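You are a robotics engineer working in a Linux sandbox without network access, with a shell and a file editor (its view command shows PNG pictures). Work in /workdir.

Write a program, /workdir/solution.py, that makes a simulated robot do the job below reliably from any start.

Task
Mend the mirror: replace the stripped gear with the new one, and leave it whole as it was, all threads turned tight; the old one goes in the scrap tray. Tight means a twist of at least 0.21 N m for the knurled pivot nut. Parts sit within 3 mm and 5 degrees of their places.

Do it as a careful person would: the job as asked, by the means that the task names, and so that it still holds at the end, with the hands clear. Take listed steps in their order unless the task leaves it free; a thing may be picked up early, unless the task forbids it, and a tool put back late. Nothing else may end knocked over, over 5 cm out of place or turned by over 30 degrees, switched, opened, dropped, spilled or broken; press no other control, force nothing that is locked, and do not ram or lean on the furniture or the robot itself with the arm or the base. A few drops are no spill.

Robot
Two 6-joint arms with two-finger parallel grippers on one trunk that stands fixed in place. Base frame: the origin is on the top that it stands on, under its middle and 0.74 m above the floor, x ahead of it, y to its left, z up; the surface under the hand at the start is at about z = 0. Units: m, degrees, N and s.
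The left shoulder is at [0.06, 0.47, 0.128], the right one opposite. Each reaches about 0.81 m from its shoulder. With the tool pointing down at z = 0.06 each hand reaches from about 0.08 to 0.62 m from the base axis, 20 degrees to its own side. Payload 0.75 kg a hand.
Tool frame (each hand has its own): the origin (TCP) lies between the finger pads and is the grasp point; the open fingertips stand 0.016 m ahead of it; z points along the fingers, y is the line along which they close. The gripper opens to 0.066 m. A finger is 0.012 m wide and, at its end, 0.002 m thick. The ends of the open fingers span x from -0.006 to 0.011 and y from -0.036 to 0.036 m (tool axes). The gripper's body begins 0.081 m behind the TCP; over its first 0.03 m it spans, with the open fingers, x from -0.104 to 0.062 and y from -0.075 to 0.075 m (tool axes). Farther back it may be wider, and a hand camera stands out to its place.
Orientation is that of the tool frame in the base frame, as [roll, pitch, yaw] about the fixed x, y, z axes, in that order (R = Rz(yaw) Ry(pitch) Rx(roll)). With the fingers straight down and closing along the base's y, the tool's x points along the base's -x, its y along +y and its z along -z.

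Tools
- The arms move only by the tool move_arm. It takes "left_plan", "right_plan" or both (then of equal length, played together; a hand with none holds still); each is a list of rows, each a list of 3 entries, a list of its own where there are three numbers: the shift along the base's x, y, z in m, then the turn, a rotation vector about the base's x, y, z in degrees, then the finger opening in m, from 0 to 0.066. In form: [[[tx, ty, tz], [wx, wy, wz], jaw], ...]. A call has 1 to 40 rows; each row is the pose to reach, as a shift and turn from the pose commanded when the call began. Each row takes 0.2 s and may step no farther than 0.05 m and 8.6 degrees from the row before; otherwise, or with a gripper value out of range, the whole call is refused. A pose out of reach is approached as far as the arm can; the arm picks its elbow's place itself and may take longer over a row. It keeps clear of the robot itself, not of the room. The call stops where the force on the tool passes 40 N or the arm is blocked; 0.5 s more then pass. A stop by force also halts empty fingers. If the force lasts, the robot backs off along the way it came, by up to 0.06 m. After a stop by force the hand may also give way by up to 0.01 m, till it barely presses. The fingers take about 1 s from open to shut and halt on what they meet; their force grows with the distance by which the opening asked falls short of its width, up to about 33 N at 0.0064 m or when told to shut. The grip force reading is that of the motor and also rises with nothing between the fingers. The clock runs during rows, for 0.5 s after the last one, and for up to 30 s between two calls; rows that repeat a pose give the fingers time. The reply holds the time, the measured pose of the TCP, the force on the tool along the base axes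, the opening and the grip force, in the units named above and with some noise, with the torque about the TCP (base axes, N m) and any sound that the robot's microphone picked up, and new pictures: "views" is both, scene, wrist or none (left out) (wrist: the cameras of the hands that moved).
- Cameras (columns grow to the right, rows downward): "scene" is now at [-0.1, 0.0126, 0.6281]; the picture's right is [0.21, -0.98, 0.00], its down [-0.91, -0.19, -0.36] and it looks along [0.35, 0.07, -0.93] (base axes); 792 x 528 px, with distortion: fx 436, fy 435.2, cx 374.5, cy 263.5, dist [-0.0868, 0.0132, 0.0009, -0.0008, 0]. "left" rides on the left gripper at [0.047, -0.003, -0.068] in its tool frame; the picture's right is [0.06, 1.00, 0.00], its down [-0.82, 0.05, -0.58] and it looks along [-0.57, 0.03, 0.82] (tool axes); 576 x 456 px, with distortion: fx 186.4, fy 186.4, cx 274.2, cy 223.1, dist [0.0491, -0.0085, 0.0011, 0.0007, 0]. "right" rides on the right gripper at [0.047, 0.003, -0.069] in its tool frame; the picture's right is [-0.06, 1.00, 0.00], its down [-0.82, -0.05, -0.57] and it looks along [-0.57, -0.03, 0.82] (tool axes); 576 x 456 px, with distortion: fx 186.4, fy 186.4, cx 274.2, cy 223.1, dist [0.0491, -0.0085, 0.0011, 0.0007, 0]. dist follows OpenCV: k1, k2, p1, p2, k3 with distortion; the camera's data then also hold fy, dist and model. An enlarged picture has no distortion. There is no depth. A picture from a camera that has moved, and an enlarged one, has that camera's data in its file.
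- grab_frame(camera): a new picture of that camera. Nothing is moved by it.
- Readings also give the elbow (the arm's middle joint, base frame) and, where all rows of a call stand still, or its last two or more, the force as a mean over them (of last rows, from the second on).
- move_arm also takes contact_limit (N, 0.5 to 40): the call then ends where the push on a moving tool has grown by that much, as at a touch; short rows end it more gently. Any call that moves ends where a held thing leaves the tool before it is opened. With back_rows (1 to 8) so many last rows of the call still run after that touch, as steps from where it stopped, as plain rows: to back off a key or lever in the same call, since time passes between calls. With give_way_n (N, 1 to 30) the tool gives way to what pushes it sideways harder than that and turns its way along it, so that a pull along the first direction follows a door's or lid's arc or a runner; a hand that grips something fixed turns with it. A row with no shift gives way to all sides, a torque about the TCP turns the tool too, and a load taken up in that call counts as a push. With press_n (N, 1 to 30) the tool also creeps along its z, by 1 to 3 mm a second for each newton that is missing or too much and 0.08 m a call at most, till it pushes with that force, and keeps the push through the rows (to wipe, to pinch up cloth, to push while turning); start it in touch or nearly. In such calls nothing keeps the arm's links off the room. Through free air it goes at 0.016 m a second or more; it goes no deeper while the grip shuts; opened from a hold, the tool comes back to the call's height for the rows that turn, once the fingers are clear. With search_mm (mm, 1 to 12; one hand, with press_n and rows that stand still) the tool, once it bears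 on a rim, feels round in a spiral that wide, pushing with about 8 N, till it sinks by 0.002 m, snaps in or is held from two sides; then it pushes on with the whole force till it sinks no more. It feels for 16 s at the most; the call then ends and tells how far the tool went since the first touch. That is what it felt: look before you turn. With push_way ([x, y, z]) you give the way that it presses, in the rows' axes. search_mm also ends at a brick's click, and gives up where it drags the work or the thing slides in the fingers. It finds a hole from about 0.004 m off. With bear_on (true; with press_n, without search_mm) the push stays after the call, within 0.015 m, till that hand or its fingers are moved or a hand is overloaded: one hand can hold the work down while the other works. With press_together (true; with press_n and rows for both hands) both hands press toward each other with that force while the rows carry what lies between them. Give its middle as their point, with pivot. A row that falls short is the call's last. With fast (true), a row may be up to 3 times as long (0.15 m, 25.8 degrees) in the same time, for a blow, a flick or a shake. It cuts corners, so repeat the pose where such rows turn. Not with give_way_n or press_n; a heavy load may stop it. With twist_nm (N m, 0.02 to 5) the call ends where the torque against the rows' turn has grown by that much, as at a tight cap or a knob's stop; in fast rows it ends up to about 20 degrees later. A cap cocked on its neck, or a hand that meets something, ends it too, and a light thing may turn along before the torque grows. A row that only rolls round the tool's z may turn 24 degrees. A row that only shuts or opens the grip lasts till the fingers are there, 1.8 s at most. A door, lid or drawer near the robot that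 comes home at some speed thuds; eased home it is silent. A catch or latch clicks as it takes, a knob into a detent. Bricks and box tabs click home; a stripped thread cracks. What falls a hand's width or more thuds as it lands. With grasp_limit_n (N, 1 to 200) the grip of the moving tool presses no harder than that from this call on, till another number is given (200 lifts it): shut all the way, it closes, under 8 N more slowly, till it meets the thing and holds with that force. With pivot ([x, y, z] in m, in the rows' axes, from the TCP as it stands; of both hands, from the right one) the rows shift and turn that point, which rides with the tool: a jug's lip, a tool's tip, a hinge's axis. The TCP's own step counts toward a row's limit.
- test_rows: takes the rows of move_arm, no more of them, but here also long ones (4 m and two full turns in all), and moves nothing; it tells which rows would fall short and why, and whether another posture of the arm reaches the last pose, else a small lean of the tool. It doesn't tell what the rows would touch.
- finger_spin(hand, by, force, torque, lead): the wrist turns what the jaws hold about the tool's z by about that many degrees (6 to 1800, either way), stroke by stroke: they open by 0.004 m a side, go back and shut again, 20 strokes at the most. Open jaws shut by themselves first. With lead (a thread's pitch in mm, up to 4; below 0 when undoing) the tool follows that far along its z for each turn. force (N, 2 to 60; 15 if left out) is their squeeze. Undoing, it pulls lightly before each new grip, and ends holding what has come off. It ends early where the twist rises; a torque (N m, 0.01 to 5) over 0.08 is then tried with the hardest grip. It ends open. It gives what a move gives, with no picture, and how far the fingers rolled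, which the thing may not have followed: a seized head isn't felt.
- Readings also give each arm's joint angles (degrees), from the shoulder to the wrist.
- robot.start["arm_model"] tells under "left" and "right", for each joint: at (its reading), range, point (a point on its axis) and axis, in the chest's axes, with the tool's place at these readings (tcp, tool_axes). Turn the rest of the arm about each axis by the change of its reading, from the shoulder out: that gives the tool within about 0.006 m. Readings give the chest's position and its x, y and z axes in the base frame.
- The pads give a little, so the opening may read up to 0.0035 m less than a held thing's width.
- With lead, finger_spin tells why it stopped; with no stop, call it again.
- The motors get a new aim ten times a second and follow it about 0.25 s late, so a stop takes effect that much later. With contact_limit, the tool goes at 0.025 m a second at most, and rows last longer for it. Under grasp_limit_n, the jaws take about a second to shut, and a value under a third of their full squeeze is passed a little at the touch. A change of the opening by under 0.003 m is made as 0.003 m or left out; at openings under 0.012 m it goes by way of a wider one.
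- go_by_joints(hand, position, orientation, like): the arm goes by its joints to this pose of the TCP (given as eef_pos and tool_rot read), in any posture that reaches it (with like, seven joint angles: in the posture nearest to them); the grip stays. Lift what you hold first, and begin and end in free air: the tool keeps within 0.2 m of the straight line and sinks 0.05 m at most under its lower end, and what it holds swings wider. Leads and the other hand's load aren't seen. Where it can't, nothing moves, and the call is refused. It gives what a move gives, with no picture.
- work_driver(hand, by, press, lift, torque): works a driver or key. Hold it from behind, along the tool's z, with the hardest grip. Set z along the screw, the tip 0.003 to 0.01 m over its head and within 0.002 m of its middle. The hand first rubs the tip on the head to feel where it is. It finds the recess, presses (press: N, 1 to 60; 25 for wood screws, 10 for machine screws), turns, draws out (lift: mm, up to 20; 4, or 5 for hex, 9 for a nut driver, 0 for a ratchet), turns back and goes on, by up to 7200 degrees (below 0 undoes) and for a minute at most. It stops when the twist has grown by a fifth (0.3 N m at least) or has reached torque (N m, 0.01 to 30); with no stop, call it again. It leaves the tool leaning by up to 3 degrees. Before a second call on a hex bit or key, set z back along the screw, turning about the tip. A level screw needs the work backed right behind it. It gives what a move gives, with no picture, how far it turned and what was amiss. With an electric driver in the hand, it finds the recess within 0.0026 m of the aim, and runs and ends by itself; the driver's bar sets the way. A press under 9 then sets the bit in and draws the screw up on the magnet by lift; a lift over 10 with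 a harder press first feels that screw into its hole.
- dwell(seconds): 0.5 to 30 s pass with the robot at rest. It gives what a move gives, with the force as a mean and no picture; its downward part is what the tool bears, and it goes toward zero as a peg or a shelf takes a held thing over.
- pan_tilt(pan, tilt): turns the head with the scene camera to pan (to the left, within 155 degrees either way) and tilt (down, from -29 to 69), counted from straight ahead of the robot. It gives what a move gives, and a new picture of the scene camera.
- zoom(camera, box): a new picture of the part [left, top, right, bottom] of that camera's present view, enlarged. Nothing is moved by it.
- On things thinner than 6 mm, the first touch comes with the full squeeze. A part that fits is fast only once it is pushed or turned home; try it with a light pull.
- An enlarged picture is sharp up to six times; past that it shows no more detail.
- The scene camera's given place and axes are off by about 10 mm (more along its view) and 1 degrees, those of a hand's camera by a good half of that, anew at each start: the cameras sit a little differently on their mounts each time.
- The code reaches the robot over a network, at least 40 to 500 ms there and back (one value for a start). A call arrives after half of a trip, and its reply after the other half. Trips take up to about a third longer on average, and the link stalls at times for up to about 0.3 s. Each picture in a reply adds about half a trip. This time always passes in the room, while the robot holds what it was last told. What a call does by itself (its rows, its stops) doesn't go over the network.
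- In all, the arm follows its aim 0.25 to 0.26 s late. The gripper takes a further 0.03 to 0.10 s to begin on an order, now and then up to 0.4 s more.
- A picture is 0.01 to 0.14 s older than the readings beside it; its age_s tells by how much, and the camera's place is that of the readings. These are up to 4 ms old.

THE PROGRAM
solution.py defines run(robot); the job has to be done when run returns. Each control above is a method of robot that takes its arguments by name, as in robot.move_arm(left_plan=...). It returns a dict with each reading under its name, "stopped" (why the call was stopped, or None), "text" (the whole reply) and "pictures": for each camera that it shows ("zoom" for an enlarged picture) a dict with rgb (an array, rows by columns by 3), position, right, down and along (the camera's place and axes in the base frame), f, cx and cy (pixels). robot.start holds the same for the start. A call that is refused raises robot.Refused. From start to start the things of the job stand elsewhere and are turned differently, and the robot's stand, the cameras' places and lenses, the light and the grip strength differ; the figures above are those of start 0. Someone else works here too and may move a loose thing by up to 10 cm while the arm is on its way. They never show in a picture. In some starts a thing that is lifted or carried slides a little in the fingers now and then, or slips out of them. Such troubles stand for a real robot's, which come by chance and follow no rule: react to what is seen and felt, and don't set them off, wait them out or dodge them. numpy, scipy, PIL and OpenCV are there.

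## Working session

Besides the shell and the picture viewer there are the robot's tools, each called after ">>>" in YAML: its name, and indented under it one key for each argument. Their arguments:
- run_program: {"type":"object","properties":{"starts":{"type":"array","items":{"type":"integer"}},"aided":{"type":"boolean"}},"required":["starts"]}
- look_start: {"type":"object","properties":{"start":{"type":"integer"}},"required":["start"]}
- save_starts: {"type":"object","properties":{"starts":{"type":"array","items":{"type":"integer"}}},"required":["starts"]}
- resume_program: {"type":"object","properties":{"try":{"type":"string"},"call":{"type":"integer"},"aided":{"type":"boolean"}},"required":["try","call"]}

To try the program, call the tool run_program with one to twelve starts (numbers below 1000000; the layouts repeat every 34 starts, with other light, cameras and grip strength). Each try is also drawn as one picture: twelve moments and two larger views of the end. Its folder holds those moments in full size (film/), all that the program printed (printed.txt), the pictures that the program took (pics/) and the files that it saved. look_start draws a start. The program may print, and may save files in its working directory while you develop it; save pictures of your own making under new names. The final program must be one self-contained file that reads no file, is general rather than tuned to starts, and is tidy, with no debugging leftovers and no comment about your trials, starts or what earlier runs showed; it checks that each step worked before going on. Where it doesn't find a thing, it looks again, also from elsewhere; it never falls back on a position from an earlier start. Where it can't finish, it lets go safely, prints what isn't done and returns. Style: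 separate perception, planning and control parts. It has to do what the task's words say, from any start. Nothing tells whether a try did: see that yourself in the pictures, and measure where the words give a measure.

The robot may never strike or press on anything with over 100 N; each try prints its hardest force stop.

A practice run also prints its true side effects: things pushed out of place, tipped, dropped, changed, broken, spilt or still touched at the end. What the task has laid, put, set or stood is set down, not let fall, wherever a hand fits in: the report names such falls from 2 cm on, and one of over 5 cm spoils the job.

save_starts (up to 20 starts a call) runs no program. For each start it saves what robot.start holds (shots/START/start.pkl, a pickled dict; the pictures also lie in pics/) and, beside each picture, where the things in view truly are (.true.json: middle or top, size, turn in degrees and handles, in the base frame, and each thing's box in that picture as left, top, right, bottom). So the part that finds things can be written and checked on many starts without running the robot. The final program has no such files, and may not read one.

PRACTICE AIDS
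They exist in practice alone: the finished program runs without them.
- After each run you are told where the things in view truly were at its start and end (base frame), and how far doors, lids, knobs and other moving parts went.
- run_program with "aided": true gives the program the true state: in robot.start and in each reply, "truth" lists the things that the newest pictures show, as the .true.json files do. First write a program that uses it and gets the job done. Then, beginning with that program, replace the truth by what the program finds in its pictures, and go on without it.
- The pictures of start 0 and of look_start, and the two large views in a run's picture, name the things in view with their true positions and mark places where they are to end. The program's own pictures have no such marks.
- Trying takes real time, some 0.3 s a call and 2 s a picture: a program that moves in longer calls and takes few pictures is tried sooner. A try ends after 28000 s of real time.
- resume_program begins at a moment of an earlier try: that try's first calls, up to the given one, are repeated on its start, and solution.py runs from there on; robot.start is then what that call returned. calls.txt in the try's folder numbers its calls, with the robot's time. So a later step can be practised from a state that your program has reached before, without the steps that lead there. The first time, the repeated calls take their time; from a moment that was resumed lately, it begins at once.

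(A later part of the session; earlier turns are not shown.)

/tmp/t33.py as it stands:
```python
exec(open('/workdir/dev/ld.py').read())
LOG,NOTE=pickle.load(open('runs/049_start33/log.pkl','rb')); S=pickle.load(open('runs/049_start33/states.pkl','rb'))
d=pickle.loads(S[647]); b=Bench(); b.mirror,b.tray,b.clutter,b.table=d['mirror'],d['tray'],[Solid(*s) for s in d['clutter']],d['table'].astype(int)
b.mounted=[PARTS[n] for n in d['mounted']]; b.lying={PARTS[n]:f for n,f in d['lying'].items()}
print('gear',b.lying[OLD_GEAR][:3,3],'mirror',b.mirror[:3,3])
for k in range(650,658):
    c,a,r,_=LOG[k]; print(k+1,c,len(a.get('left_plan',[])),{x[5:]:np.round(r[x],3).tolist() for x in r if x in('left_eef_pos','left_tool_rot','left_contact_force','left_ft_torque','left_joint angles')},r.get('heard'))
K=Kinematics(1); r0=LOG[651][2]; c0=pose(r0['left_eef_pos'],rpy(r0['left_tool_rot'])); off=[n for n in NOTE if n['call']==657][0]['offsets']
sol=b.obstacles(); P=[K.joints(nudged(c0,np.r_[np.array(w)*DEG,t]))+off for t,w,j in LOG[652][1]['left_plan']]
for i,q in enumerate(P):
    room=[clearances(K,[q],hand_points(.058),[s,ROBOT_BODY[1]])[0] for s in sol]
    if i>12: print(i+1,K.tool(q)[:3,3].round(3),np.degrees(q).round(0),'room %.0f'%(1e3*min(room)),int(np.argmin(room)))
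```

```bash
cd /workdir && cat src/a_base.py src/b_things.py src/d1_paths.py src/d2_plans.py
```

```text
"""Replace the stripped gear in a door mirror's fold drive.

The drive is a stack on a post (gear, thrust ring, spring, knurled nut) under a cover.
The arm on the post's side takes the stack apart and builds it up again with the new
gear; the old gear goes to the scrap tray, by way of the other arm where that is needed.

Parts of this file: geometry, the things, perception, planning, control, the job.
Units are metres, radians and newtons. Poses are 4 x 4 matrices.
"""
from contextlib import suppress
from copy import copy
from dataclasses import dataclass
from functools import cached_property, partial
from itertools import product

import cv2
import numpy as np
from scipy import ndimage
from scipy.optimize import least_squares
from scipy.spatial import Delaunay
from scipy.spatial.transform import Rotation


class Trouble(Exception):
    """A step could not be done."""


class NoRoom(Trouble):
    """No motion could be planned; nothing has moved."""


# ======================================================================================
# Geometry
# ======================================================================================

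DEG = np.pi / 180
UP = np.array([0.0, 0.0, 1.0])


def turn(vector):
    """Rotation matrix of a rotation vector."""
    return cv2.Rodrigues(np.array(vector, float))[0]


def turn_vector(matrix):
    return Rotation.from_matrix(matrix).as_rotvec()


def about_z(angle):
    c, s = np.cos(angle), np.sin(angle)
    return np.array([[c, -s, 0], [s, c, 0], [0, 0, 1]])


def about_y(angle):
    c, s = np.cos(angle), np.sin(angle)
    return np.array([[c, 0, s], [0, 1, 0], [-s, 0, c]])


def pose(position=(0, 0, 0), axes=None):
    result = np.eye(4)
    result[:3, 3] = position
    if axes is not None:
        result[:3, :3] = axes
    return result


def inverse(frame):
    return pose(-frame[:3, :3].T @ frame[:3, 3], frame[:3, :3].T)


def place(frame, points):
    """Points given in a frame, seen from outside it."""
    return np.asarray(points, float) @ frame[:3, :3].T + frame[:3, 3]


def shifted(frame, shift):
    return pose(shift) @ frame


def raised(frame, height):
    return shifted(frame, height * UP)


def nudged(frame, step):
    """The frame turned about its origin by step[:3] and shifted by step[3:]."""
    return pose(frame[:3, 3] + step[3:], turn(step[:3]) @ frame[:3, :3])


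def spun(frame, angle, pivot):
    """The frame turned about the vertical through one of its own points."""
    middle = place(frame, pivot)
    return upright(middle, angle) @ shifted(frame, -middle)


def difference(frame, other):
    """The step that nudges the other frame onto this one."""
    return np.r_[turn_vector(frame[:3, :3] @ other[:3, :3].T), frame[:3, 3] - other[:3, 3]]


def upright(position, heading=0.0):
    return pose(position, about_z(heading))


def hanging(position, heading):
    """Tool pose with the fingers straight down and the tool's x along the heading."""
    return pose(position, about_z(heading) @ np.diag([1.0, -1.0, -1.0]))


def heading_of(frame):
    return np.arctan2(frame[1, 0], frame[0, 0])


def levelled(frame):
    """The frame stood upright on the table."""
    return upright(frame[:3, 3] * [1, 1, 0], heading_of(frame))


def tilt_of(frame):
    """Angle between the frame's z axis and the vertical, up or down."""
    return np.arccos(min(1.0, abs(frame[2, 2])))


def is_upright(frame):
    return frame[2, 2] > 0.7


def plumb_axis(frame):
    """Which of the frame's axes is nearest to the vertical, and whether it points up (1) or down (-1)."""
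    axis = int(np.argmax(abs(frame[2, :3])))
    return axis, np.sign(frame[2, axis])


def squared(frame):
    """The frame's axes, turned the least that makes one of them vertical."""
    axis, side = plumb_axis(frame)
    nearest = side * frame[:3, axis]
    return turn(unit(np.cross(nearest, UP)) * np.arccos(min(1.0, nearest[2]))) @ frame[:3, :3]


def unit(vectors):
    return vectors / np.maximum(np.linalg.norm(vectors, axis=-1, keepdims=True), 1e-12)


def length(vector):
    return float(np.linalg.norm(vector))


def grid(*axes):
    return np.stack(np.meshgrid(*axes, indexing="ij"), -1).reshape(-1, len(axes))


def rounded(points, radius):
    """Points on a ball round each of these points."""
    return (np.asarray(points)[:, None] + radius * unit(grid(*[[-1.0, 0.0, 1.0]] * 3))).reshape(-1, 3)


class Kinematics:
    """One arm's chain: base, shoulder, elbow, forearm roll, wrist pitch, tool roll."""

    UPPER_ARM, FOREARM, HAND, CRANK = 0.3059, 0.300, 0.1997, 11.25 * DEG
    LOW = np.array([-170, -100, 20, -170, 12, -170]) * DEG
    HIGH = np.array([170, 68, 172, 170, 123, 170]) * DEG

    def __init__(self, side):
        self.shoulder = np.array([0.06, 0.47 * side, 0.128])

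    def links(self, joints):
        """The elbow, the wrist and the tool's pose at these joint angles."""
        base = about_z(joints[0])
        forearm = base @ about_y(joints[1] + joints[2])
        axes = forearm @ about_z(joints[3]) @ about_y(joints[4]) @ about_z(joints[5])
        elbow = self.shoulder + self.UPPER_ARM * (base @ about_y(joints[1] + self.CRANK))[:, 2]
        wrist = elbow + self.FOREARM * forearm[:, 2]
        return elbow, wrist, pose(wrist + self.HAND * axes[:, 2], axes)

    def tool(self, joints):
        return self.links(joints)[2]

    def joints(self, tool):
        """Joint angles for a tool pose, elbow up; the arm is stretched if it is too far."""
        upper, fore = self.UPPER_ARM, self.FOREARM
        wrist = tool[:3, 3] - self.HAND * tool[:3, 2] - self.shoulder
        bend = np.arccos(np.clip((wrist @ wrist - upper**2 - fore**2) / (2 * upper * fore), -1, 1))
        lean = (np.arctan2(np.hypot(*wrist[:2]), wrist[2])
                - np.arctan2(fore * np.sin(bend), upper + fore * np.cos(bend)))
        base = np.arctan2(wrist[1], wrist[0])
        rest = (about_z(base) @ about_y(lean + bend)).T @ tool[:3, :3]
        return np.array([base, lean - self.CRANK, bend + self.CRANK,
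                         np.arctan2(rest[1, 2], rest[0, 2]), np.arccos(np.clip(rest[2, 2], -1, 1)),
                         np.arctan2(rest[2, 1], -rest[2, 0])])

    def allows(self, joints):
        return bool(np.all(joints > self.LOW) and np.all(joints < self.HIGH))


class Solid:
    """A box, or an upright cylinder, about the origin of its frame."""

    def __init__(self, frame, half, round_=False, bevel=0.0):
        self.frame, self.half, self.round, self.bevel = frame, np.array(half, float), round_, bevel

    @classmethod
    def box(cls, low, high, bevel=0.0):
        low, high = np.array(low, float), np.array(high, float)
        return cls(pose((low + high) / 2), (high - low) / 2, bevel=bevel)

    @classmethod
    def drum(cls, x, y, radius, bottom, top):
        return cls(pose([x, y, (bottom + top) / 2]), [radius, radius, (top - bottom) / 2], True)

    def moved(self, frame):
        return Solid(frame @ self.frame, self.half, self.round, self.bevel)

    def grown(self, margin):
        return Solid(self.frame, self.half + margin, self.round, self.bevel)

    @property
    def top(self):
        return self.frame[2, 3] + abs(self.frame[2, :3]) @ self.half

    @cached_property
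    def core(self):
        """Points whose convex hull, grown by the bevel, is the solid."""
        if self.round:
            ends = [circle(self.half[0], height, 16)[:, :3] for height in (-self.half[2], self.half[2])]
            return place(self.frame, np.vstack(ends))
        return place(self.frame, grid(*np.c_[self.bevel - self.half, self.half - self.bevel]))

    @property
    def corners(self):
        """Points whose convex hull is the solid."""
        return rounded(self.core, self.bevel) if self.bevel else self.core

    def edge_points(self, spacing):
        """Points along the edges of a box."""
        points = grid(*(np.linspace(-half, half, 2 + int(2 * half / spacing)) for half in self.half))
        return place(self.frame, points[np.isclose(abs(points), self.half).sum(1) >= 2])

    def distance(self, points):
        """Distance of each point from the surface, below zero inside."""
        x, y, z = np.tensordot(self.frame[:3, :3], points - self.frame[:3, 3], (0, -1))
        if self.round:
            over = [np.sqrt(x * x + y * y) - self.half[0], abs(z) - self.half[2]]
        else:
            over = [abs(along) - (half - self.bevel) for along, half in zip((x, y, z), self.half)]
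        outside = np.sqrt(sum(np.maximum(along, 0) ** 2 for along in over))
        return outside + np.minimum(np.max(over, 0), 0) - self.bevel

    def hides(self, eye, points, slack=0.0012):
        """Whether the solid stands between the eye and each point."""
        start = place(inverse(self.frame), eye)
        way = (points - eye) @ self.frame[:3, :3]
        way = np.where(abs(way) < 1e-9, 1e-9, way)
        near, far = (-self.half - start) / way, (self.half - start) / way
        enter, leave = np.minimum(near, far).max(1), np.maximum(near, far).min(1)
        if self.round:
            a, b = (way[:, :2] ** 2).sum(1), way[:, :2] @ start[:2]
            root = np.sqrt(np.maximum(b * b - a * (start[:2] @ start[:2] - self.half[0] ** 2), 0))
            enter, leave = np.maximum(enter, (-b - root) / a), np.minimum(leave, (-b + root) / a)
        return (enter < np.minimum(leave, 1 - slack / np.linalg.norm(way, axis=1))) & (leave > 0)


# An outline is an array with one row per edge sample: the point, the edge's direction
# and a shade. Seen along the edge from the camera's side, shade 1 means darker on the
# left, -1 darker on the right, and 0 that it may be either.

def segment(start, end, count, shade=0):
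    start, end = np.array(start, float), np.array(end, float)
    share = (np.arange(count)[:, None] + 0.5) / count
    return np.c_[start + share * (end - start), np.tile(unit(end - start), (count, 1)),
                 np.full(count, shade)]


def circle(radius, height, count, shade=0, middle=(0.0, 0.0)):
    angle = np.arange(count) * 2 * np.pi / count
    cos, sin, flat = np.cos(angle), np.sin(angle), np.zeros(count)
    return np.c_[middle[0] + radius * cos, middle[1] + radius * sin, flat + height,
                 -sin, cos, flat, flat + shade]


def polygon(corners, spacing, shade=0, trim=0.0):
    """The sides of a closed polygon, leaving out a length at each corner."""
    corners = np.array(corners, float)
    sides = []
    for start, end in zip(corners, np.roll(corners, -1, 0)):
        cut = trim * unit(end - start)
        count = max(1, round((length(end - start) - 2 * trim) / spacing))
        sides.append(segment(start + cut, end - cut, count, shade))
    return np.vstack(sides)


def rectangle(x0, x1, half_y, height, spacing, shade=0, trim=0.0):
    corners = [(x0, -half_y, height), (x1, -half_y, height), (x1, half_y, height), (x0, half_y, height)]
    return polygon(corners, spacing, shade, trim)


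def moved_outline(frame, outline):
    return np.c_[place(frame, outline[:, :3]), outline[:, 3:6] @ frame[:3, :3].T, outline[:, 6]]


def box_outline(box, eye, spacing, shade=1, creases=False):
    """The silhouette of a box with rounded edges, and its creases if they are wanted."""
    viewer, core, edges = place(inverse(box.frame), eye), box.half - box.bevel, []
    for along, first, second in ((0, 1, 2), (1, 2, 0), (2, 0, 1)):
        for signs in ((1, 1), (1, -1), (-1, 1), (-1, -1)):
            corner, run = np.zeros(3), np.zeros(3)
            corner[[first, second]], run[along] = core[[first, second]] * signs, core[along]
            facing = viewer[[first, second]] * signs > box.half[[first, second]]
            count = max(1, round(2 * core[along] / spacing))
            if facing[0] != facing[1]:
                outward = unit(np.cross(run, viewer - corner))
                if outward @ corner < 0:
                    outward, run = -outward, -run
                corner = corner + box.bevel * outward
                edges.append(segment(corner - run, corner + run, count, shade))
            elif facing[0] and creases:
                edges.append(segment(corner - run, corner + run, max(1, count // 2)))
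    return moved_outline(box.frame, np.vstack(edges))


def unhidden(outline, eye, solids):
    hidden = np.any([solid.hides(eye, outline[:, :3]) for solid in solids], 0)
    return outline[~hidden]


# ======================================================================================
# The things
# ======================================================================================

# The fingers, in the tool frame. They taper toward their tips, which touch first.
WIDE_OPEN = 0.066
TIP_AHEAD, TIP_NEAR, TIP_FAR, TIP_THICKNESS = 0.016, 0.0087, -0.0011, 0.0019
FINGER_BACK = np.array([-0.362, 0.1016, -1.0])
FINGER_RIDGE = np.array([0.2024, 0.44, -1.0])


def finger_corners(gap, depth):
    """Corners of the cross-section of the finger on the +y side, this far behind its tip."""
    far, inner = TIP_FAR + depth * FINGER_BACK[0], gap / 2 + depth * FINGER_BACK[1]
    near, outer = TIP_NEAR + depth * FINGER_RIDGE[0], gap / 2 + TIP_THICKNESS + depth * FINGER_RIDGE[1]
    return np.array([[x, y, TIP_AHEAD - depth] for x in (far, near) for y in (inner, outer)])


# The gripper's body, the bracket across it, and the camera.
HAND_BODY = (Solid.box([-0.036, -0.076, -0.14], [0.036, 0.076, -0.081]),
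             Solid.box([-0.106, -0.034, -0.14], [0.068, 0.034, -0.081]),
             Solid.box([0.035, -0.024, -0.081], [0.066, 0.024, -0.056]))
HAND_EDGES = np.vstack([block.edge_points(0.016) for block in HAND_BODY])


def hand_points(*gaps):
    """Points on the hand's body, and on its fingers at these openings."""
    sections = [finger_corners(gap, depth) * [1, side, 1]
                for gap, side, depth in product(gaps, (-1, 1), np.arange(0, 0.09, 0.008))]
    return np.vstack([*sections, HAND_EDGES[HAND_EDGES[:, 2] > -0.135]])


ARM_RADIUS = 0.042
ROBOT_BODY = (Solid.drum(0.0, 0.0, 0.054, 0.0, 0.05), Solid.drum(0.0, 0.0, 0.040, 0.0, 0.11),
              Solid.drum(-0.005, 0.0, 0.032, 0.0, 0.5), Solid.drum(-0.005, 0.0, 0.032, 0.5, 0.7),
              *(Solid.drum(0.06, y, radius, 0.0, top)
                for y in (-0.47, 0.47) for radius, top in ((0.108, 0.022), (0.088, 0.06), (0.066, 0.17))),
              *(Solid.box([-0.14, y - 0.06, 0.0], [0.0, y + 0.06, 0.11]) for y in (-0.47, 0.47)))

# The scrap tray. Its frame lies on the table under its middle, x along its length.
TRAY = Solid.box([-0.065, -0.050, 0.0], [0.065, 0.050, 0.028])
TRAY_FLOOR = 0.004
TRAY_BOTTOM = Solid.box([-0.065, -0.050, 0.0], [0.065, 0.050, TRAY_FLOOR])
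TRAY_WALLS = (*(Solid.box([x - 0.002, -0.050, 0.0], [x + 0.002, 0.050, 0.028]) for x in (-0.063, 0.063)),
              *(Solid.box([-0.065, y - 0.002, 0.0], [0.065, y + 0.002, 0.028]) for y in (-0.048, 0.048)))

# The board with the repair leaflet. Its frame lies under the middle of its front edge, x toward its back.
BOARD_LEAN = 28 * DEG
BOARD = (Solid.box([-0.008, -0.22, 0.0], [0.04, 0.22, 0.305]).moved(pose(axes=about_y(BOARD_LEAN))),
< truncated lines 375-624 >
...= [part.body.moved(frame) for part, frame in self.lying.items() if part not in (taken, ignored)]
        if self.tray is not None:
            solids += [wall.moved(self.tray) for wall in TRAY_WALLS]
        floor = taken.heights(self.lying[taken])[0] if taken in self.lying else 0.0
        return [solid for solid in solids if floor < 0.006 or solid.top > floor + 0.008]


AMPLE_ROOM = 0.03


def clearances(chain, postures, shape, solids):
    """Room round the arm, and round the shape at its tool, in each posture; -1 where it is out of range."""
    elbows, wrists, tools = map(np.array, zip(*map(chain.links, postures)))
    hand = shape @ tools[:, :3, :3].transpose(0, 2, 1) + tools[:, None, :3, 3]
    share = np.linspace(0, 1, 8)[:, None]
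    arm = np.concatenate([elbows[:, None] + share * (wrists - elbows)[:, None],
                          wrists[:, None] + share[::3] * 0.08 * tools[:, None, :3, 2]], 1)
    room = np.minimum(AMPLE_ROOM, hand[:, shape[:, 2] < -0.055, 2].min(1))
    for solid in solids:
        room = np.minimum(room, solid.distance(arm).min(1) - ARM_RADIUS)
        near = solid.distance(tools[:, :3, 3]) < 0.22
        if near.any():
            room[near] = np.minimum(room[near], solid.distance(hand[near]).min(1))
    peaks = np.vstack([np.c_[solid.core, np.full(len(solid.core), solid.bevel)] for solid in solids])
    peaks = peaks[peaks[:, 2] > 0.02]
    in_tool = (peaks[:, :3] - tools[:, None, :3, 3]) @ tools[:, :3, :3]
    for block in HAND_BODY:
        room = np.minimum(room, (block.distance(in_tool) - peaks[:, 3]).min(1))
    return np.where([chain.allows(joints) for joints in postures], room, -1.0)


def lifted(chain, tool, height, reach=1.0):
    """The tool raised to a height, and drawn in toward the shoulder as far as the arm needs."""
    tool = raised(tool, max(0.0, height - tool[2, 3]))
    wrist = tool[:3, 3] - chain.HAND * tool[:3, 2] - chain.shoulder
    out = np.hypot(*wrist[:2])
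    most = min(reach, np.sqrt(max(0.01, 0.595**2 - wrist[2] ** 2)))
    return shifted(tool, wrist * [1, 1, 0] * min(0.0, most / out - 1))


def plan_view(chain, position, heading, shape, solids):
    """A pose with the fingers down, at or near a position, that the arm reaches with room to spare."""
    across = np.arange(-0.06, 0.061, 0.02)
    for shift in sorted(grid(across, across, np.arange(0.0, 0.13, 0.02)), key=lambda step: length(step * [2, 2, 1])):
        tool = lifted(chain, hanging(position + shift, heading), position[2] + shift[2])
        if clearances(chain, [chain.joints(tool)], shape, solids)[0] > 0.025:
            return tool
    raise NoRoom("there is no room for the hand to look from")


def plan_side_view(chain, mirror):
    """The nearest place over the table beside the mirror's head that the arm on that side reaches."""
    aside = 0.13 * np.sign(mirror[:2, 1] @ mirror[:2, 3])
    places = place(mirror, grid(np.arange(0.0, 0.5, 0.02), [aside], [0.28]))
    return places[np.argmax(np.linalg.norm((places - chain.shoulder)[:, :2], axis=1) < 0.47)]


def route(chain, start, goal, shape, solids, lowest):
    """The lowest and straightest way from one tool pose to another that keeps well clear of things."""
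    best = (-np.inf, None)
    detours = np.array([0, 10, -10, 20, -20]) * DEG
    heights = [height for height in (0.07, 0.10, 0.13, 0.16, 0.19, 0.22, 0.26, 0.32, 0.38) if height >= lowest]
    for detour, height, reach in product(detours, heights, (1.0, 0.33, 0.27)):
        first, last = lifted(chain, start, height, reach), lifted(chain, goal, height, reach)
        path = np.vstack([straight_path(chain, start, first), swing_path(chain, first, last, detour),
                          straight_path(chain, last, goal)])
        room = clearances(chain, path, shape, solids)
        way = np.array([chain.tool(joints)[:3, 3] for joints in path])
        wanted = np.minimum(*(room[end] + 0.2 * np.linalg.norm(way - way[end], axis=1) for end in (0, -1)))
        spare = (room - np.minimum(wanted, 0.025)).min() - 0.01 * abs(detour)
        if spare > -0.003 - 0.01 * abs(detour) and room[-1] > 0:
            return path
        if room.min() > min(0.004, room[0] - 0.001, max(0.001, room[-1]) - 0.001) and spare > best[0]:
            best = (spare, path)
    if best[1] is None:
        raise NoRoom("there is no clear way for the arm")
    return best[1]


def tool_on(part, heading, lean=0.0, off_centre=0.0):
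    """The tool's pose, in a part's frame, when it grips the part."""
    pinch = 0.004
    axes = about_z(heading) @ about_y(lean) @ np.diag([1.0, -1.0, -1.0])
    off_axis = off_centre + (0.0 if part is NUT else 0.002)
    return pose([0, 0, part.grip_height + pinch], axes) @ pose([-off_axis, 0, pinch - TIP_AHEAD])


@dataclass
class Choice:
    """A tool pose with the room that the arm has in it and on the way down to it."""
    tool: np.ndarray
    room: float
    merit: float


LEAST_ROOM, FAIR_ROOM, GOOD_ROOM = 0.004, 0.008, 0.015
UPRIGHT_ONLY = (0.0,)
ANY_LEAN = np.array([0, -8, 8, -16, 16, -24, 24, -30, 30]) * DEG
HEADINGS = np.arange(-180, 180, 15) * DEG


@dataclass(frozen=True, eq=False)
class Manner:
    """The freedom that a hand has in taking a part.

    A part that has fallen over is taken at a slant, to be stood up. At the steep leans it can only be moved.
    """
    headings: np.ndarray
    leans: np.ndarray
    off_centre: tuple = (0.0,)
    steep: tuple = ()


SQUARELY = Manner(HEADINGS, UPRIGHT_ONLY)
LEANING = Manner(HEADINGS, ANY_LEAN)
ANYHOW = Manner(np.arange(-180, 180, 5) * DEG, ANY_LEAN, (0.0, 0.005, -0.005), (0, 12, -12))


def ranked(choices):
    return sorted(choices, key=lambda choice: -choice.merit)


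def rank_tools(chain, tools, shape, solids, drawbacks=0.0):
    """Several poses for the same purpose, the roomiest and least awkward first."""
    tools = np.array(tools)
    postures = np.array([chain.joints(tool) for tool in tools])
    room = clearances(chain, postures, shape, solids)
    for rise in (0.03, 0.06, 0.10, 0.15):
        open_ = np.flatnonzero(room > 0)
        if len(open_):
            above = [chain.joints(lifted(chain, tools[k], tools[k, 2, 3] + rise)) for k in open_]
            room[open_] = np.minimum(room[open_], clearances(chain, above, shape, solids))
    stretched = np.maximum(0.0, 50 * DEG - postures[:, 2])
    leans = np.array([tilt_of(tool) for tool in tools])
    awkward = 0.012 * leans + 0.0015 * postures[:, 5] ** 2 + 0.015 * stretched + drawbacks
    merits = np.where(room < LEAST_ROOM, room - 1 - 0.1 * awkward, np.sqrt(abs(room) * AMPLE_ROOM) - awkward)
    return ranked(map(Choice, tools, room, merits))


def turning_grasps(cover, steep):
    """Tool poses at a cover that has fallen over, from which it can be turned a quarter toward upright.

    On its broad side it is too wide for the fingers, so they pinch an end wall through the opening.
    """
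    def tool_at(position, way, camera_side):
        closing = camera_side * unit(np.cross(way, UP))
        return pose(position, np.c_[np.cross(closing, way), closing, way])

    along, top, leans = cover[:3, 0], cover[:3, 2], np.array([38, 45, 52]) * DEG
    if plumb_axis(cover)[0] == 1:
        tips = [cover[:3, 3] + 0.012 * top - 0.012 * UP + side * 0.042 * along for side in (-1, 1)]
        ways = [np.sin(lean) * top - np.cos(lean) * UP for lean in leans + 3 * DEG]
        return [tool_at(tip - TIP_AHEAD * way, way, side) for tip, way, side in product(tips, ways, (-1, 1))]
    next_ups = [top] if plumb_axis(cover)[0] == 0 else [along, -along]
    ways = [-np.sin(lean) * next_up - np.cos(lean) * UP for next_up in next_ups
            for lean in (*leans, *np.radians(steep))]
    return [tool_at(place(cover, COVER.middle) - 0.014 * way, way, side) for way, side in product(ways, (-1, 1))]


def run_up(part, frame, tool):
    """The tool's own shift to where it comes down, to go on along its axis from there to a grasp."""
    return pose([0, 0, -0.035 if part.is_pinched(inverse(tool) @ frame) else 0.0])


def plan_grasps(chain, part, frame, solids, manner=SQUARELY):
    """Ways to take a part at this pose. Upright, the cover is taken the way it goes back on."""
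    if is_upright(frame):
        headings = manner.headings if part is not COVER else [np.pi] if manner is SQUARELY else [0.0, np.pi]
        tools = [frame @ tool_on(part, *way) for way in product(headings, manner.leans, manner.off_centre)]
    elif manner is SQUARELY:
        return []
    elif part is COVER:
        tools = turning_grasps(frame, manner.steep)
    else:
        slants = np.radians(90 - np.array([25, 35, *manner.steep]))
        swivels = np.radians([side + roll for side in (0, 180) for roll in manner.steep or [0]])
        tools = [end @ tool_on(part, np.arctan2(end[2, 1], end[2, 0]) + swivel, np.copysign(slant, np.cos(swivel)))
                 for end, slant, swivel in product((frame, frame @ part.flip), slants, swivels)]
    shape = hand_points(part.opening, 2 * part.radius)
    if part.is_pinched(inverse(tools[0]) @ frame):
        shape = np.vstack([shape, place(run_up(part, frame, tools[0]), shape)])
    return rank_tools(chain, tools, shape, solids)


def find_blocker(bench, chain, part):
    """A loose part that leaves the hand too little room at another one, or None."""
    def room(ignored):
        return plan_grasps(chain, part, bench.lying[part], bench.obstacles(part, ignored), LEANING)[0].room

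    present = room(None)
    if present < FAIR_ROOM:
        blocker = max((other for other in bench.lying if other is not part), key=room, default=None)
        if room(blocker) > max(present + 0.002, LEAST_ROOM):
            return blocker
    return None


def loaded_shape(part, grip, gap):
    return np.vstack([hand_points(gap), place(grip, part.points)])


def plan_releases(chain, part, grip, position, solids, tips=UPRIGHT_ONLY):
    """Ways to stand a held part at a position, as near upright as the grip allows; tipped, it lands on its edge."""
    stance = next((axes for axes in part.stances if axes[2] @ grip[2, :3] < -0.3), np.eye(3))
    held = part.resting(np.zeros(3), stance) @ inverse(grip)
    held = upright([0, 0, 0], -heading_of(held)) @ held
    tools = [pose(position + part.radius * abs(np.sin(tip)) * UP, about_z(heading) @ about_y(tip)) @ held
             for tip in tips for heading in HEADINGS]
    drawbacks = np.repeat(0.02 * np.abs(tips), len(HEADINGS))
    return rank_tools(chain, tools, loaded_shape(part, grip, part.parting), solids, drawbacks)


def parking_spots(bench, part, chains):
    """Places for a part on the table, best first: in easy reach, with room all round, and not at the table's edge."""
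    spots = bench.free_spots()
    apart = np.min([solid.distance(spots + 0.01 * UP) for solid in bench.obstacles()], 0) - part.body.half[0]
    crowding = np.maximum(0, 0.045 - apart)
    for other, frame in bench.lying.items():
        wanted = (0.15 if COVER in (part, other) else 0.10) + (0.0 if is_upright(frame) else 0.08)
        crowding = np.maximum(crowding, wanted - np.linalg.norm(spots - frame[:3, 3] * [1, 1, 0], axis=1))
    to_edge = np.linalg.norm(spots[:, None] - WORK_AREA[bench.table < 0], axis=2).min(1, initial=1.0)
    to_head = HEAD.moved(bench.mirror).distance(spots + 0.1 * UP)
    reaches = [np.linalg.norm((spots - chain.shoulder)[:, :2], axis=1) for chain in chains]
    costs = (np.linalg.norm(spots - bench.mirror[:3, 3], axis=1) + 6 * crowding
             + 4 * np.maximum(0, 0.08 - to_edge) + 3 * np.maximum(0, 0.13 - to_head)
             + sum(np.maximum(0, reach - 0.3) + 2 * np.maximum(0, reach - 0.52) for reach in reaches))
    usable = np.flatnonzero((apart > 0.015) & (np.maximum(*reaches) < 0.70))
    return spots[usable[np.argsort(costs[usable])]]


def plan_parking(bench, chain, part, grip, taker=None, manner=SQUARELY):
    """Where to stand a held part on the table, so that the arm or another one can take it again."""
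    solids = [solid.grown(0.012) if solid in ROBOT_BODY else solid for solid in bench.obstacles()]
    spots, best = parking_spots(bench, part, (chain, taker or chain)), None
    for tips in (UPRIGHT_ONLY, ANY_LEAN) if taker is not None and part is not COVER else (UPRIGHT_ONLY,):
        for count, spot in enumerate(spots, 1):
            choice = plan_releases(chain, part, grip, spot, solids, tips)[0]
            if taker is not None and choice.room > LEAST_ROOM:
                frame = bench.standing(part, choice.tool @ grip)
                taken = plan_grasps(taker, part, frame, solids, manner if is_upright(frame) else LEANING)[0]
                choice = Choice(choice.tool, min(choice.room, taken.room), min(choice.merit, taken.merit))
            if best is None or choice.merit > best.merit + 0.002:
                best = choice
            if best.merit > 0.024 or (count >= 80 and best.room > FAIR_ROOM):
                break
        if best is not None and best.room > GOOD_ROOM:
            break
    if best is None:
        raise Trouble(f"there is no room on the table for the {part.name}")
    return best


def plan_handover_on_cover(bench, chain, part, grip, taker):
    """How to stand a held part on the mounted cover, for another arm to take it from there."""
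    top = COVER.seat + COVER.height
    solids, choices = [solid for solid in bench.obstacles() if solid.top > top + 0.008], []
    for along in (0.0, 0.009, 0.018):
        spot = bench.spot_under(place(bench.mirror @ COVER.mounted, [along, 0, 0]))
        given = plan_releases(chain, part, grip, spot, solids)[0]
        taken = plan_grasps(taker, part, upright(spot), solids, LEANING)[0]
        choices.append(Choice(given.tool, min(given.room, taken.room), min(given.merit, taken.merit) - 0.1 * along))
    return ranked(choices)[0]


def plan_scrapping(bench, chain, part, grip):
    """Ways to lay a held part in the tray: level and in the middle, where there is room for that."""
    spots = place(bench.tray, grid(np.linspace(-0.033, 0.033, 7), np.linspace(-0.018, 0.018, 5), [TRAY_FLOOR]))
    solids = bench.obstacles()
    return ranked(choice for spot in spots for choice in plan_releases(chain, part, grip, spot, solids, ANY_LEAN))


def plan_strokes(chain, tool, solids):
    """The widest range of roll angles, up to a good half turn, that the hand can sweep at a pose."""
    rolls = np.arange(-160, 161, 10) * DEG
    postures = np.tile(chain.joints(tool), (len(rolls), 1))
    postures[:, 5] = rolls
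    room = clearances(chain, postures, hand_points(WIDE_OPEN), solids)
    for free in (room > 0.012, room > LEAST_ROOM):
        low = high = int(abs(rolls - chain.joints(tool)[5]).argmin())
        for _ in range(len(rolls)):
            low -= int(high - low < 22 and low > 0 and free[low - 1])
            high += int(high - low < 22 and high < len(rolls) - 1 and free[high + 1])
        if high - low >= 5:
            return rolls[low], rolls[high]
    raise Trouble("there is no room to turn the nut")
```

```bash
cd /workdir && sed -i 's/r0=LOG\[651\]\[2\]/r0=LOG[650][2]/' /tmp/t33.py && python /tmp/t33.py 2>&1 | tail -50; cat src/d1_paths.py
```

```text
gear [ 0.2608 -0.0588  0.    ] mirror [ 0.1568 -0.0043 -0.0004]
651 move_arm 13 {'eef_pos': [0.279, 0.09, 0.332], 'tool_rot': [-179.9, 0.0, 31.6], 'contact_force': [-7.1, 12.7, -12.5], 'ft_torque': [-0.23, -0.15, 0.03], 'joint angles': [60.1, 26.1, 0.0, 31.6, -0.1, 122.5, -88.4]} None
652 zoom 0 {} None
653 move_arm 40 {'eef_pos': [0.187, 0.16, 0.18], 'tool_rot': [-165.4, -6.4, 148.9], 'contact_force': [-3.1, 5.8, -2.5], 'ft_torque': [-0.24, -0.05, 0.08], 'joint angles': [58.3, -5.0, 0.0, 106.6, 16.3, 77.7, 24.6]} None
654 go_by_joints 0 {'eef_pos': [0.187, 0.16, 0.179], 'tool_rot': [-165.5, -6.4, 148.9], 'contact_force': [0.1, 1.6, -0.2], 'ft_torque': [0.15, 0.12, -0.1], 'joint angles': [58.3, -5.0, 0.0, 106.6, 16.2, 77.8, 24.6]} None
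655 move_arm 3 {'eef_pos': [0.187, 0.16, 0.18], 'tool_rot': [-165.5, -6.4, 148.9], 'contact_force': [-1.6, 0.5, -0.9], 'ft_torque': [-0.1, -0.05, 0.07], 'joint angles': [58.3, -5.0, 0.0, 106.6, 16.2, 77.8, 24.6]} None
656 move_arm 13 {'eef_pos': [0.273, -0.058, 0.104], 'tool_rot': [-179.0, -22.8, -158.8], 'contact_force': [2.1, -5.3, 0.8], 'ft_torque': [0.15, -0.02, -0.11], 'joint angles': [60.2, 52.3, 0.0, 33.3, 22.9, 96.4, 83.8]} None
657 zoom 0 {} None
658 move_arm 8 {'eef_pos': [0.272, -0.061, 0.039], 'tool_rot': [-179.4, -22.8, -158.6], 'contact_force': [3.9, -7.9, 0.8], 'ft_torque': [0.15, -0.02, -0.05], 'joint angles': [60.5, 53.9, 0.0, 42.6, 22.7, 86.6, 80.0]} None
14 [0.192 0.174 0.326] [-59.  -4.  77. -11. 108.  25.] room 30 0
15 [0.19  0.173 0.307] [-59.  -5.  82. -12. 104.  19.] room 30 0
16 [0.187 0.171 0.288] [-59.  -6.  86. -13. 100.  13.] room 30 0
17 [0.185 0.17  0.269] [-59.  -6.  91. -13.  96.   8.] room 30 0
18 [0.182 0.168 0.249] [-59.  -7.  95. -14.  93.   2.] room 30 0
19 [0.18  0.167 0.23 ] [-59.  -7.  99. -15.  89.  -3.] room 30 0
20 [0.178 0.164 0.205] [-59.  -5. 102. -16.  85.  -9.] room 16 21
21 [0.176 0.163 0.185] [-59.  -5. 105. -17.  82. -14.] room -4 21
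22 [0.173 0.162 0.166] [-59.  -4. 108. -18.  78. -19.] room -17 21
23 [0.17  0.161 0.147] [-59.  -3. 111. -19.  74. -24.] room -30 21
24 [0.168 0.16  0.128] [-59.  -2. 114. -20.  71. -29.] room -39 21
25 [0.165 0.159 0.125] [-59.  -2. 115. -21.  70. -35.] room -38 21
26 [0.161 0.159 0.125] [-60.  -2. 115. -22.  71. -41.] room -39 21
27 [0.157 0.157 0.125] [-60.  -2. 115. -23.  71. -47.] room -39 21
28 [0.154 0.156 0.125] [-60.  -1. 115. -23.  71. -53.] room -38 21
29 [0.151 0.156 0.125] [-60.  -1. 115. -24.  71. -59.] room -38 21
30 [0.149 0.155 0.125] [-60.  -1. 115. -25.  71. -65.] room -38 21
31 [0.15  0.148 0.128] [-60.  -1. 114. -26.  71. -71.] room -38 21
32 [0.167 0.118 0.125] [-60.   5. 107. -25.  72. -71.] room -39 21
33 [0.184 0.089 0.123] [-60.  12.  99. -25.  73. -72.] room -35 21
34 [0.201 0.059 0.12 ] [-60.  18.  90. -25.  75. -73.] room -18 21
35 [0.218 0.029 0.118] [-60.  24.  81. -24.  78. -75.] room 2 21
36 [ 0.234 -0.001  0.116] [-60.  31.  69. -24.  82. -76.] room 25 28
37 [ 0.251 -0.031  0.114] [-60.  39.  56. -24.  87. -79.] room 30 0
38 [ 0.261 -0.05   0.113] [-60.  46.  44. -24.  92. -81.] room 30 0
39 [ 0.266 -0.059  0.113] [-60.  50.  37. -24.  95. -82.] room 30 0
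40 [ 0.266 -0.059  0.113] [-60.  50.  37. -24.  95. -82.] room 30 0

# ======================================================================================
# Planning
# ======================================================================================

def straight_path(chain, start, goal):
    """Joint angles along the straight way from one tool pose to another."""
    step = difference(goal, start)
    count = 2 + int(length(step[3:]) / 0.01 + length(step[:3]) / (5 * DEG))
    return np.array([chain.joints(nudged(start, share * step)) for share in np.linspace(0, 1, count)])


def swing_path(chain, start, goal, detour):
    """Joint angles from one tool pose to another, swinging round the shoulder, and aside by a detour's angle.

    The height changes in the middle part of the way.
    """
    def polar(tool):
        joints = chain.joints(tool)
        out = tool[:3, 3] - chain.shoulder
        bearing = np.arctan2(out[1], out[0])
        roll = bearing - joints[0] + joints[5]
        lean = turn_vector(about_z(-bearing) @ tool[:3, :3] @ about_z(-roll) @ about_y(-np.pi))
        return np.r_[bearing, np.hypot(*out[:2]), tool[2, 3], roll, lean]

    def tool_at(bearing, radius, height, roll, *lean):
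        position = chain.shoulder * [1, 1, 0] + about_z(bearing) @ [radius, 0, height]
        return pose(position, about_z(bearing) @ turn(lean) @ about_y(np.pi) @ about_z(roll))

    first, last = polar(start), polar(goal)
    count = 2 + int(max(abs(last - first) / [3 * DEG, 0.015, 0.006, 10 * DEG, 0.1, 0.1, 0.1]) + abs(detour) / DEG)
    way, shares = np.linspace(first, last, count), np.linspace(0, 1, count)
    way[:, 0] += detour * np.sin(np.pi * shares)
    way[:, 2] = np.interp(shares, [0.35, 0.75] if first[2] > last[2] else [0.25, 0.65], [first[2], last[2]])
    return np.array([chain.joints(tool_at(*between)) for between in way])


def paced(chain, path, pace):
    """Joint angles row by row along a path, within the steps allowed, easing in and out."""
    tools = [chain.tool(joints) for joints in path]
    steps = np.array([difference(after, before) for before, after in zip(tools, tools[1:])])
    rolls_only = np.ptp(path[:, :5], axis=0).max() < 1e-6
    effort = np.maximum(np.linalg.norm(steps[:, 3:], axis=1) / pace,
                        np.linalg.norm(steps[:, :3], axis=1) / ((22 if rolls_only else 6.5) * DEG))
    effort = np.r_[0, np.cumsum(effort + 1e-9)]
    ease = [0.3, 0.65] if effort[-1] > 2 and pace > 0.01 else []
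    speeds = np.array(ease + [1.0] * int(np.ceil(effort[-1] - 2 * sum(ease))) + ease[::-1])
    marks = np.r_[0, np.cumsum(speeds)] / speeds.sum() * effort[-1]
    return np.stack([np.interp(marks, effort, angles) for angles in path.T], 1)


def space_over(half_width, height):
    return grid([-half_width, half_width], [-half_width, half_width], [0.0, height])


def zoom_box(shot, points):
    """The part of a view that holds the points, in the view's own proportions."""
    pixels = np.clip(shot.project(points), 0, shot.size)
    low, high = pixels.min(0), pixels.max(0)
    size = shot.size * np.clip(((high - low) / shot.size).max(), 0.2, 0.9)
    corner = np.clip((low + high - size) / 2, 0, shot.size - size)
    return [int(value) for value in np.r_[corner, corner + size]]
```

```bash
cd /workdir && sed -n 48,160p src/b_things.py; sed -n 1,50p src/d2_plans.py
```

```text
# The board with the repair leaflet. Its frame lies under the middle of its front edge, x toward its back.
BOARD_LEAN = 28 * DEG
BOARD = (Solid.box([-0.008, -0.22, 0.0], [0.04, 0.22, 0.305]).moved(pose(axes=about_y(BOARD_LEAN))),
         Solid.box([0.07, -0.22, 0.0], [0.20, 0.22, 0.14]))

# The mirror on its plate. Its frame lies on the table under the post, x toward the mirror's head.
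PLATE = Solid.box([-0.110, -0.062, 0.0], [0.1003, 0.062, 0.011])
BRACKET = Solid.box([-0.096, -0.058, 0.011], [-0.084, 0.058, 0.078])
SAIL = Solid.box([-0.084, -0.050, 0.011], [-0.064, 0.055, 0.080])
STALK = Solid.box([-0.070, -0.032, 0.011], [0.060, 0.032, 0.052])
CARRIER = Solid.box([-0.031, -0.0291, 0.052], [0.085, 0.0291, 0.0594])
RIM = Solid.box([-0.0247, -0.0246, 0.0594], [0.0535, 0.0246, 0.0668])
MOTOR = Solid.drum(0.0413, 0.0, 0.010, 0.06, 0.096)
HEAD = Solid.box([0.070, -0.038, 0.048], [0.275, 0.040, 0.170], bevel=0.02)
BOLTS = grid([-0.050, 0.085], [-0.049, 0.049], [0.015])
POST_TOP, POST_RADIUS, SHANK_TOP, SHANK_RADIUS = 0.1316, 0.0053, 0.111, 0.008
SHANK = Solid.drum(0.0, 0.0, SHANK_RADIUS, 0.06, SHANK_TOP)
THREAD = Solid.drum(0.0, 0.0, POST_RADIUS - 0.0003, 0.06, POST_TOP)
MIRROR_BODY = (PLATE, BRACKET, SAIL, STALK, CARRIER, RIM, MOTOR, HEAD, SHANK, THREAD)


@dataclass(frozen=True, eq=False)
class Part:
    """A part of the drive. Its frame lies in the middle of its underside, z up.

    radius is half of its width in the grip, seat its height when mounted, and grip_height
    where the fingertips take it. likeness is the share of its outline that shows as edges
    in a good picture; rims are the circles at its top, as radius and depth.
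    """
    name: str
    radius: float
    height: float
    seat: float
    grip_height: float
    likeness: float
    rims: tuple = ()
    teeth: int = 0

    @property
    def body(self):
        if self is COVER:
            return Solid.box([-0.043, -0.028, 0.0], [0.043, 0.028, self.height], bevel=0.0045)
        return Solid.drum(0.0, 0.0, self.radius, 0.0, self.height)

    @property
    def points(self):
        """Points round its top and bottom edges."""
        if self is COVER:
            return grid(np.linspace(-0.043, 0.043, 5), [-0.028, 0.028], [0.0, self.height / 2, self.height])
        return np.vstack([circle(self.radius, height, 12)[:, :3] for height in (0.0, self.height)])

    @property
    def middle(self):
        return self.height / 2 * UP

    @property
    def phases(self):
        """The turns at which its outline has to be tried."""
        return np.arange(4) * np.pi / 2 / self.teeth if self.teeth else [0.0]

    @property
    def opening(self):
        """How far the fingers open to pass it."""
        return min(WIDE_OPEN, 2 * self.radius + 0.018)

    @property
    def parting(self):
        """How far the fingers open to let go of it."""
        return min(WIDE_OPEN, 2 * self.radius + 0.009)

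    @property
    def flip(self):
        """Its pose when it is turned over where it stands; all but the cover are the same either way up."""
        return pose(self.height * UP, np.diag([1.0, -1.0, -1.0]))

    @property
    def stances(self):
        """The axes with which it can rest, from upright to the farthest from that; flat parts fall flat."""
        if self is COVER:
            return [*(about_y(angle * DEG) for angle in (0, 90, -90, 180)), turn([np.pi / 2, 0, 0])]
        return [np.eye(3), about_y(np.pi / 2)] if self.height > 0.8 * self.radius else [np.eye(3)]

    @property
    def mounted(self):
        """Its pose in the mirror's frame."""
        return pose([0.016 if self is COVER else 0.0, 0.0, self.seat])

    def heights(self, frame):
        """How high its lowest and its highest point are at a pose."""
        heights = place(frame, self.points)[:, 2]
        return heights.min(), heights.max()

    def resting(self, spot, axes):
        """Its pose when it rests on a spot with these axes."""
        frame = pose(spot - axes @ self.middle, axes)
        return raised(frame, spot[2] - self.heights(frame)[0])

    def is_pinched(self, grip):
        """Whether, at this pose in the tool's frame, it is held by a wall rather than across its width."""
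        return self is COVER and abs(grip[1, 0]) > 0.7


OLD_GEAR = Part("stripped gear", 0.020, 0.015, 0.068, 0.005, 0.80, ((0.0091, 0.0),), 24)
NEW_GEAR = Part("new gear", 0.020, 0.015, 0.068, 0.005, 0.92, ((0.0091, 0.0),), 24)
RING = Part("thrust ring", 0.018, 0.010, 0.083, 0.003, 0.85,
            ((0.018, 0.0007), (0.0173, 0.0), (0.0095, 0.0), (0.0082, 0.001)))
SPRING = Part("pivot spring", 0.014, 0.024, 0.093, 0.011, 0.88, ((0.0138, 0.0015), (0.0108, 0.0015)))
NUT = Part("pivot nut", 0.016, 0.014, 0.1168, 0.003, 0.85,
           ((0.016, 0.0005), (0.0155, 0.0), (0.0072, 0.0), (0.0063, 0.0009)))
COVER = Part("drive cover", 0.028, 0.078, 0.0622, 0.050, 0.98)
COVER_WALL = 0.003


class Bench:
    """What is known of the bench: the mirror, the tray, other things, and where the parts are."""

    def __init__(self):
        self.mirror = None
        self.tray = None
        self.clutter = []
        self.edge = None
        self.table = np.zeros(len(WORK_AREA), int)
        self.mounted = [OLD_GEAR, RING, SPRING, NUT, COVER]
        self.lying = {}
        self.last_seen = {}
        self.shunned = []

    def lose(self, part):
        """Note that a part is no longer known to be where it was."""
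        if part in self.lying:
            self.last_seen[part] = self.lying.pop(part)
        if part in self.mounted:
            self.mounted.remove(part)
            self.last_seen[part] = self.mirror @ part.mounted

    def find(self, part, frame):
        """Note where a part lies. The cover looks the same when turned by half; it is taken to have turned least."""
        if part is COVER and part in self.last_seen:
            frame = min(frame, frame @ upright([0, 0, 0], np.pi),
                        key=lambda option: length(difference(option, self.last_seen[part])[:3]))
        self.lying[part] = frame

    def note_table(self, seen):
        """Take in where a view shows the table to be bare; at and beyond its edge, no place is."""
        self.table = np.where(seen == 0, self.table, seen)
        if self.edge is not None:
            self.table[place(inverse(self.edge), WORK_AREA)[:, 0] > -0.032] = -1

    def over_drive(self, frame):
        return length((frame - self.mirror)[:2, 3]) < 0.06

    def is_in_mirror(self, point):
        return any(solid.moved(self.mirror).distance(point) < 0 for solid in MIRROR_BODY)

    def free_spots(self):
        """Places where nothing unknown showed, between bare table and the feet of the things that stand on it."""
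        bare = WORK_AREA[self.table > 0]
        if len(bare) < 50:
            raise Trouble("too little of the table is to be seen")
        corners = np.vstack([bare, *(solid.core for solid in (PLATE.moved(self.mirror), *self.clutter))])
        known = Delaunay(corners[corners[:, 2] < 0.005, :2])
```

```bash
cd /workdir && cat src/e1_arm.py
```

```text
# ======================================================================================
# Control
# ======================================================================================

class Link:
    """The robot's controls, with the newest readings and the sounds that came back from them."""

    def __init__(self, robot):
        self.robot = robot
        self.readings = dict(robot.start)
        self.sounds = ""

    def call(self, control, **arguments):
        try:
            reply = getattr(self.robot, control)(**arguments)
        except self.robot.Refused as refusal:
            raise Trouble(f"{control} was refused: {refusal}") from refusal
        self.readings.update(reply)
        self.sounds += str(reply.get("heard") or "")
        return reply


class Arm:
    """One arm with its gripper and camera. Poses and joint angles here are the true ones.

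    The motors read each joint off by an offset, which pictures of the mirror reveal. Each
    joint also rests off its aim by a sag, and trails it by its friction while it moves.
    """

    FRICTION = np.array([0.15, 0.60, 0.38, 0.16, 0.18, 0.13]) * DEG
    STILL = np.array([0.03, 0.05, 0.04, 0.06, 0.05, 0.15]) * DEG
    MOST_ROWS = 40

    def __init__(self, link, name):
        self.link, self.name = link, name
        self.chain = Kinematics(1 if name == "left" else -1)
        self.aim, self.anchored = self.read_pose, False
        self.jaw = WIDE_OPEN
        self.offsets = np.zeros(6)
        self.sag = np.zeros(6)
        self.lens = Shot(link.call("grab_frame", camera=name)["pictures"][name])
        self.given_mount = inverse(self.read_pose) @ self.lens.frame
        self.mount = self.given_mount

    # ---- Readings

    def reading(self, what):
        return np.array(self.link.readings[f"{self.name}_{what}"], float)

    @property
    def read_pose(self):
        axes = Rotation.from_euler("xyz", self.reading("tool_rot"), degrees=True).as_matrix()
        return pose(self.reading("eef_pos"), axes)

    @property
    def joints(self):
        return self.chain.joints(self.read_pose) + self.offsets

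    @property
    def pose(self):
        return self.chain.tool(self.joints)

    @property
    def gap(self):
        return float(self.reading("finger_gap"))

    @property
    def push(self):
        """The upward force on the tool; the joints' friction adds a few newtons to it."""
        return float(self.reading("contact_force")[2])

    @property
    def twist(self):
        """The torque on the tool about the vertical; it is above zero against tightening a nut."""
        return float(self.reading("ft_torque")[2])

    # ---- Pictures

    def look(self, points=None):
        """A shot from the hand's camera: the whole view, or enlarged around some points."""
        if points is None:
            picture = self.link.call("grab_frame", camera=self.name)["pictures"][self.name]
        else:
            self.lens.frame = self.pose @ self.mount
            picture = self.link.call("zoom", camera=self.name, box=zoom_box(self.lens, points))["pictures"]["zoom"]
        shot = Shot(picture, self.pose @ self.mount)
        mask_fingers(shot, self.pose, self.gap)
        return shot

    def see_fingers(self):
        """Where the fingers truly are in the supposed tool frame, from shots at two openings."""
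        shots, gaps = [], []
        for gap in (0.028, WIDE_OPEN):
            self.set_jaw(gap)
            shot = self.look(place(self.pose, grid([-0.022, 0.016], [-0.04, 0.04], [-0.005, TIP_AHEAD])))
            shot.frame, shot.free[:] = self.given_mount, True
            shots.append(shot)
            gaps.append(self.gap)
        return find_fingers(shots, gaps)

    def calibrate_camera(self):
        """Find how the camera sits on the hand; where the fingers show badly, try another background."""
        fits = [self.see_fingers()]
        for angle in np.array([45, -90, 135]) * DEG:
            if fits[-1].support > 0.85:
                break
            self.roll_by(angle)
            fits.append(self.see_fingers())
        best = max(fits, key=lambda fit: fit.support)
        note("fingers", self.name, [round(f.support, 2) for f in fits])
        if best.support < 0.6:
            raise Trouble(f"the {self.name} camera does not show the fingers")
        self.mount = inverse(best.frame) @ self.given_mount

    # ---- Motion

    def plan_for(self, aims):
        """The rows that lead through aims given as read poses."""
        steps = [difference(aim, self.aim) for aim in aims]
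        return {f"{self.name}_plan": [[step[3:].tolist(), (step[:3] / DEG).tolist(), self.jaw] for step in steps]}

    def send(self, aims, **options):
        """Play aims given as read poses; returns why the robot stopped, if it did."""
        for first in range(0, len(aims), self.MOST_ROWS):
            batch = aims[first:first + self.MOST_ROWS]
            reply = self.link.call("move_arm", **self.plan_for(batch), **options)
            stopped = reply["stopped"] or reply.get(f"{self.name} hand out of reach, approached as far as the arm can")
            self.aim = self.read_pose if stopped else batch[-1]
            if stopped:
                self.anchored = False
                return stopped
        return None

    def can_follow(self, path):
        """Ask the robot whether it would follow a path of joint angles to its end."""
        aims = [self.aim_for(path[index]) for index in np.linspace(0, len(path) - 1, self.MOST_ROWS).astype(int)]
        return f"{self.name} hand would fall short" not in self.link.call("test_rows", **self.plan_for(aims))

    def aim_for(self, joints, moving=0):
        reach = np.hypot(*(self.chain.links(joints)[1] - self.chain.shoulder)[:2])
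        weight = np.array([0, -2.1 * reach, -0.45, 0, 0, 0]) * DEG
        return self.chain.tool(joints - self.offsets + weight + self.sag + moving * self.FRICTION)

    def anchor(self):
        """Command the present pose outright, since rows count from a command that is not read back."""
        aim = self.aim_for(self.joints)
        angles = Rotation.from_matrix(aim[:3, :3]).as_euler("xyz", degrees=True)
        with suppress(Trouble):
            self.link.call("go_by_joints", hand=self.name, position=aim[:3, 3].tolist(),
                           orientation=angles.tolist(), like=self.reading("joint angles").tolist())
            self.aim, self.anchored = aim, True

    def follow(self, path, pace=0.035, free=True, **options):
        """Move along a path of joint angles, at most pace metres a row.

        In free air, what the joints then miss corrects their sag. Against something it is the push.
        """
        rows = paced(self.chain, path, pace)
        aims, moving, turned_at = [], np.zeros(6), rows[0].copy()
        for joints in rows[1:]:
            gone = abs(joints - turned_at) > self.STILL
            moving = np.where(gone, np.sign(joints - turned_at), moving)
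            turned_at = np.where(gone, joints, turned_at)
            aims.append(self.aim_for(joints, moving))
        if free:
            aims += [aims[-1], self.aim_for(rows[-1])]
        stopped = self.send(aims, **options)
        if free and not stopped:
            self.sag += np.clip(0.5 * (rows[-1] - self.joints) * abs(moving), -0.3 * DEG, 0.3 * DEG)
        return stopped

    def line_to(self, goal, pace=0.02, **options):
        return self.follow(straight_path(self.chain, self.pose, goal), pace, **options)

    def settle(self, goal, within=0.0008, tries=2):
        """Correct the pose until it is this near the goal sideways, and nearly so in height."""
        for _ in range(tries):
            miss = difference(goal, self.pose)
            if length(miss[3:5]) < within and abs(miss[5]) < 2 * within and length(miss[:3]) < 12 * within:
                return True
            if self.line_to(goal):
                break
        return False

    def come_to(self, goal):
        """Settle at a goal, and go on trying where a sticking joint has jumped well past it."""
        if not self.settle(goal):
            self.settle(goal, 0.0014, 3)

    def roll_by(self, angle):
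        """Turn about the tool's own axis, clockwise as seen from the wrist."""
        shares = np.linspace(0, 1, 2 + int(abs(angle) / (22 * DEG)))[1:]
        self.send([self.aim @ upright([0, 0, 0], share * angle) for share in shares])

    def roll_to(self, roll):
        """Turn about the tool's own axis to this angle of the last joint."""
        self.roll_by(roll - self.offsets[5] - self.chain.joints(self.aim)[5])

    def set_jaw(self, opening, **options):
        self.jaw = float(np.clip(opening, 0.0, WIDE_OPEN))
        return self.send([self.aim], **options)
```

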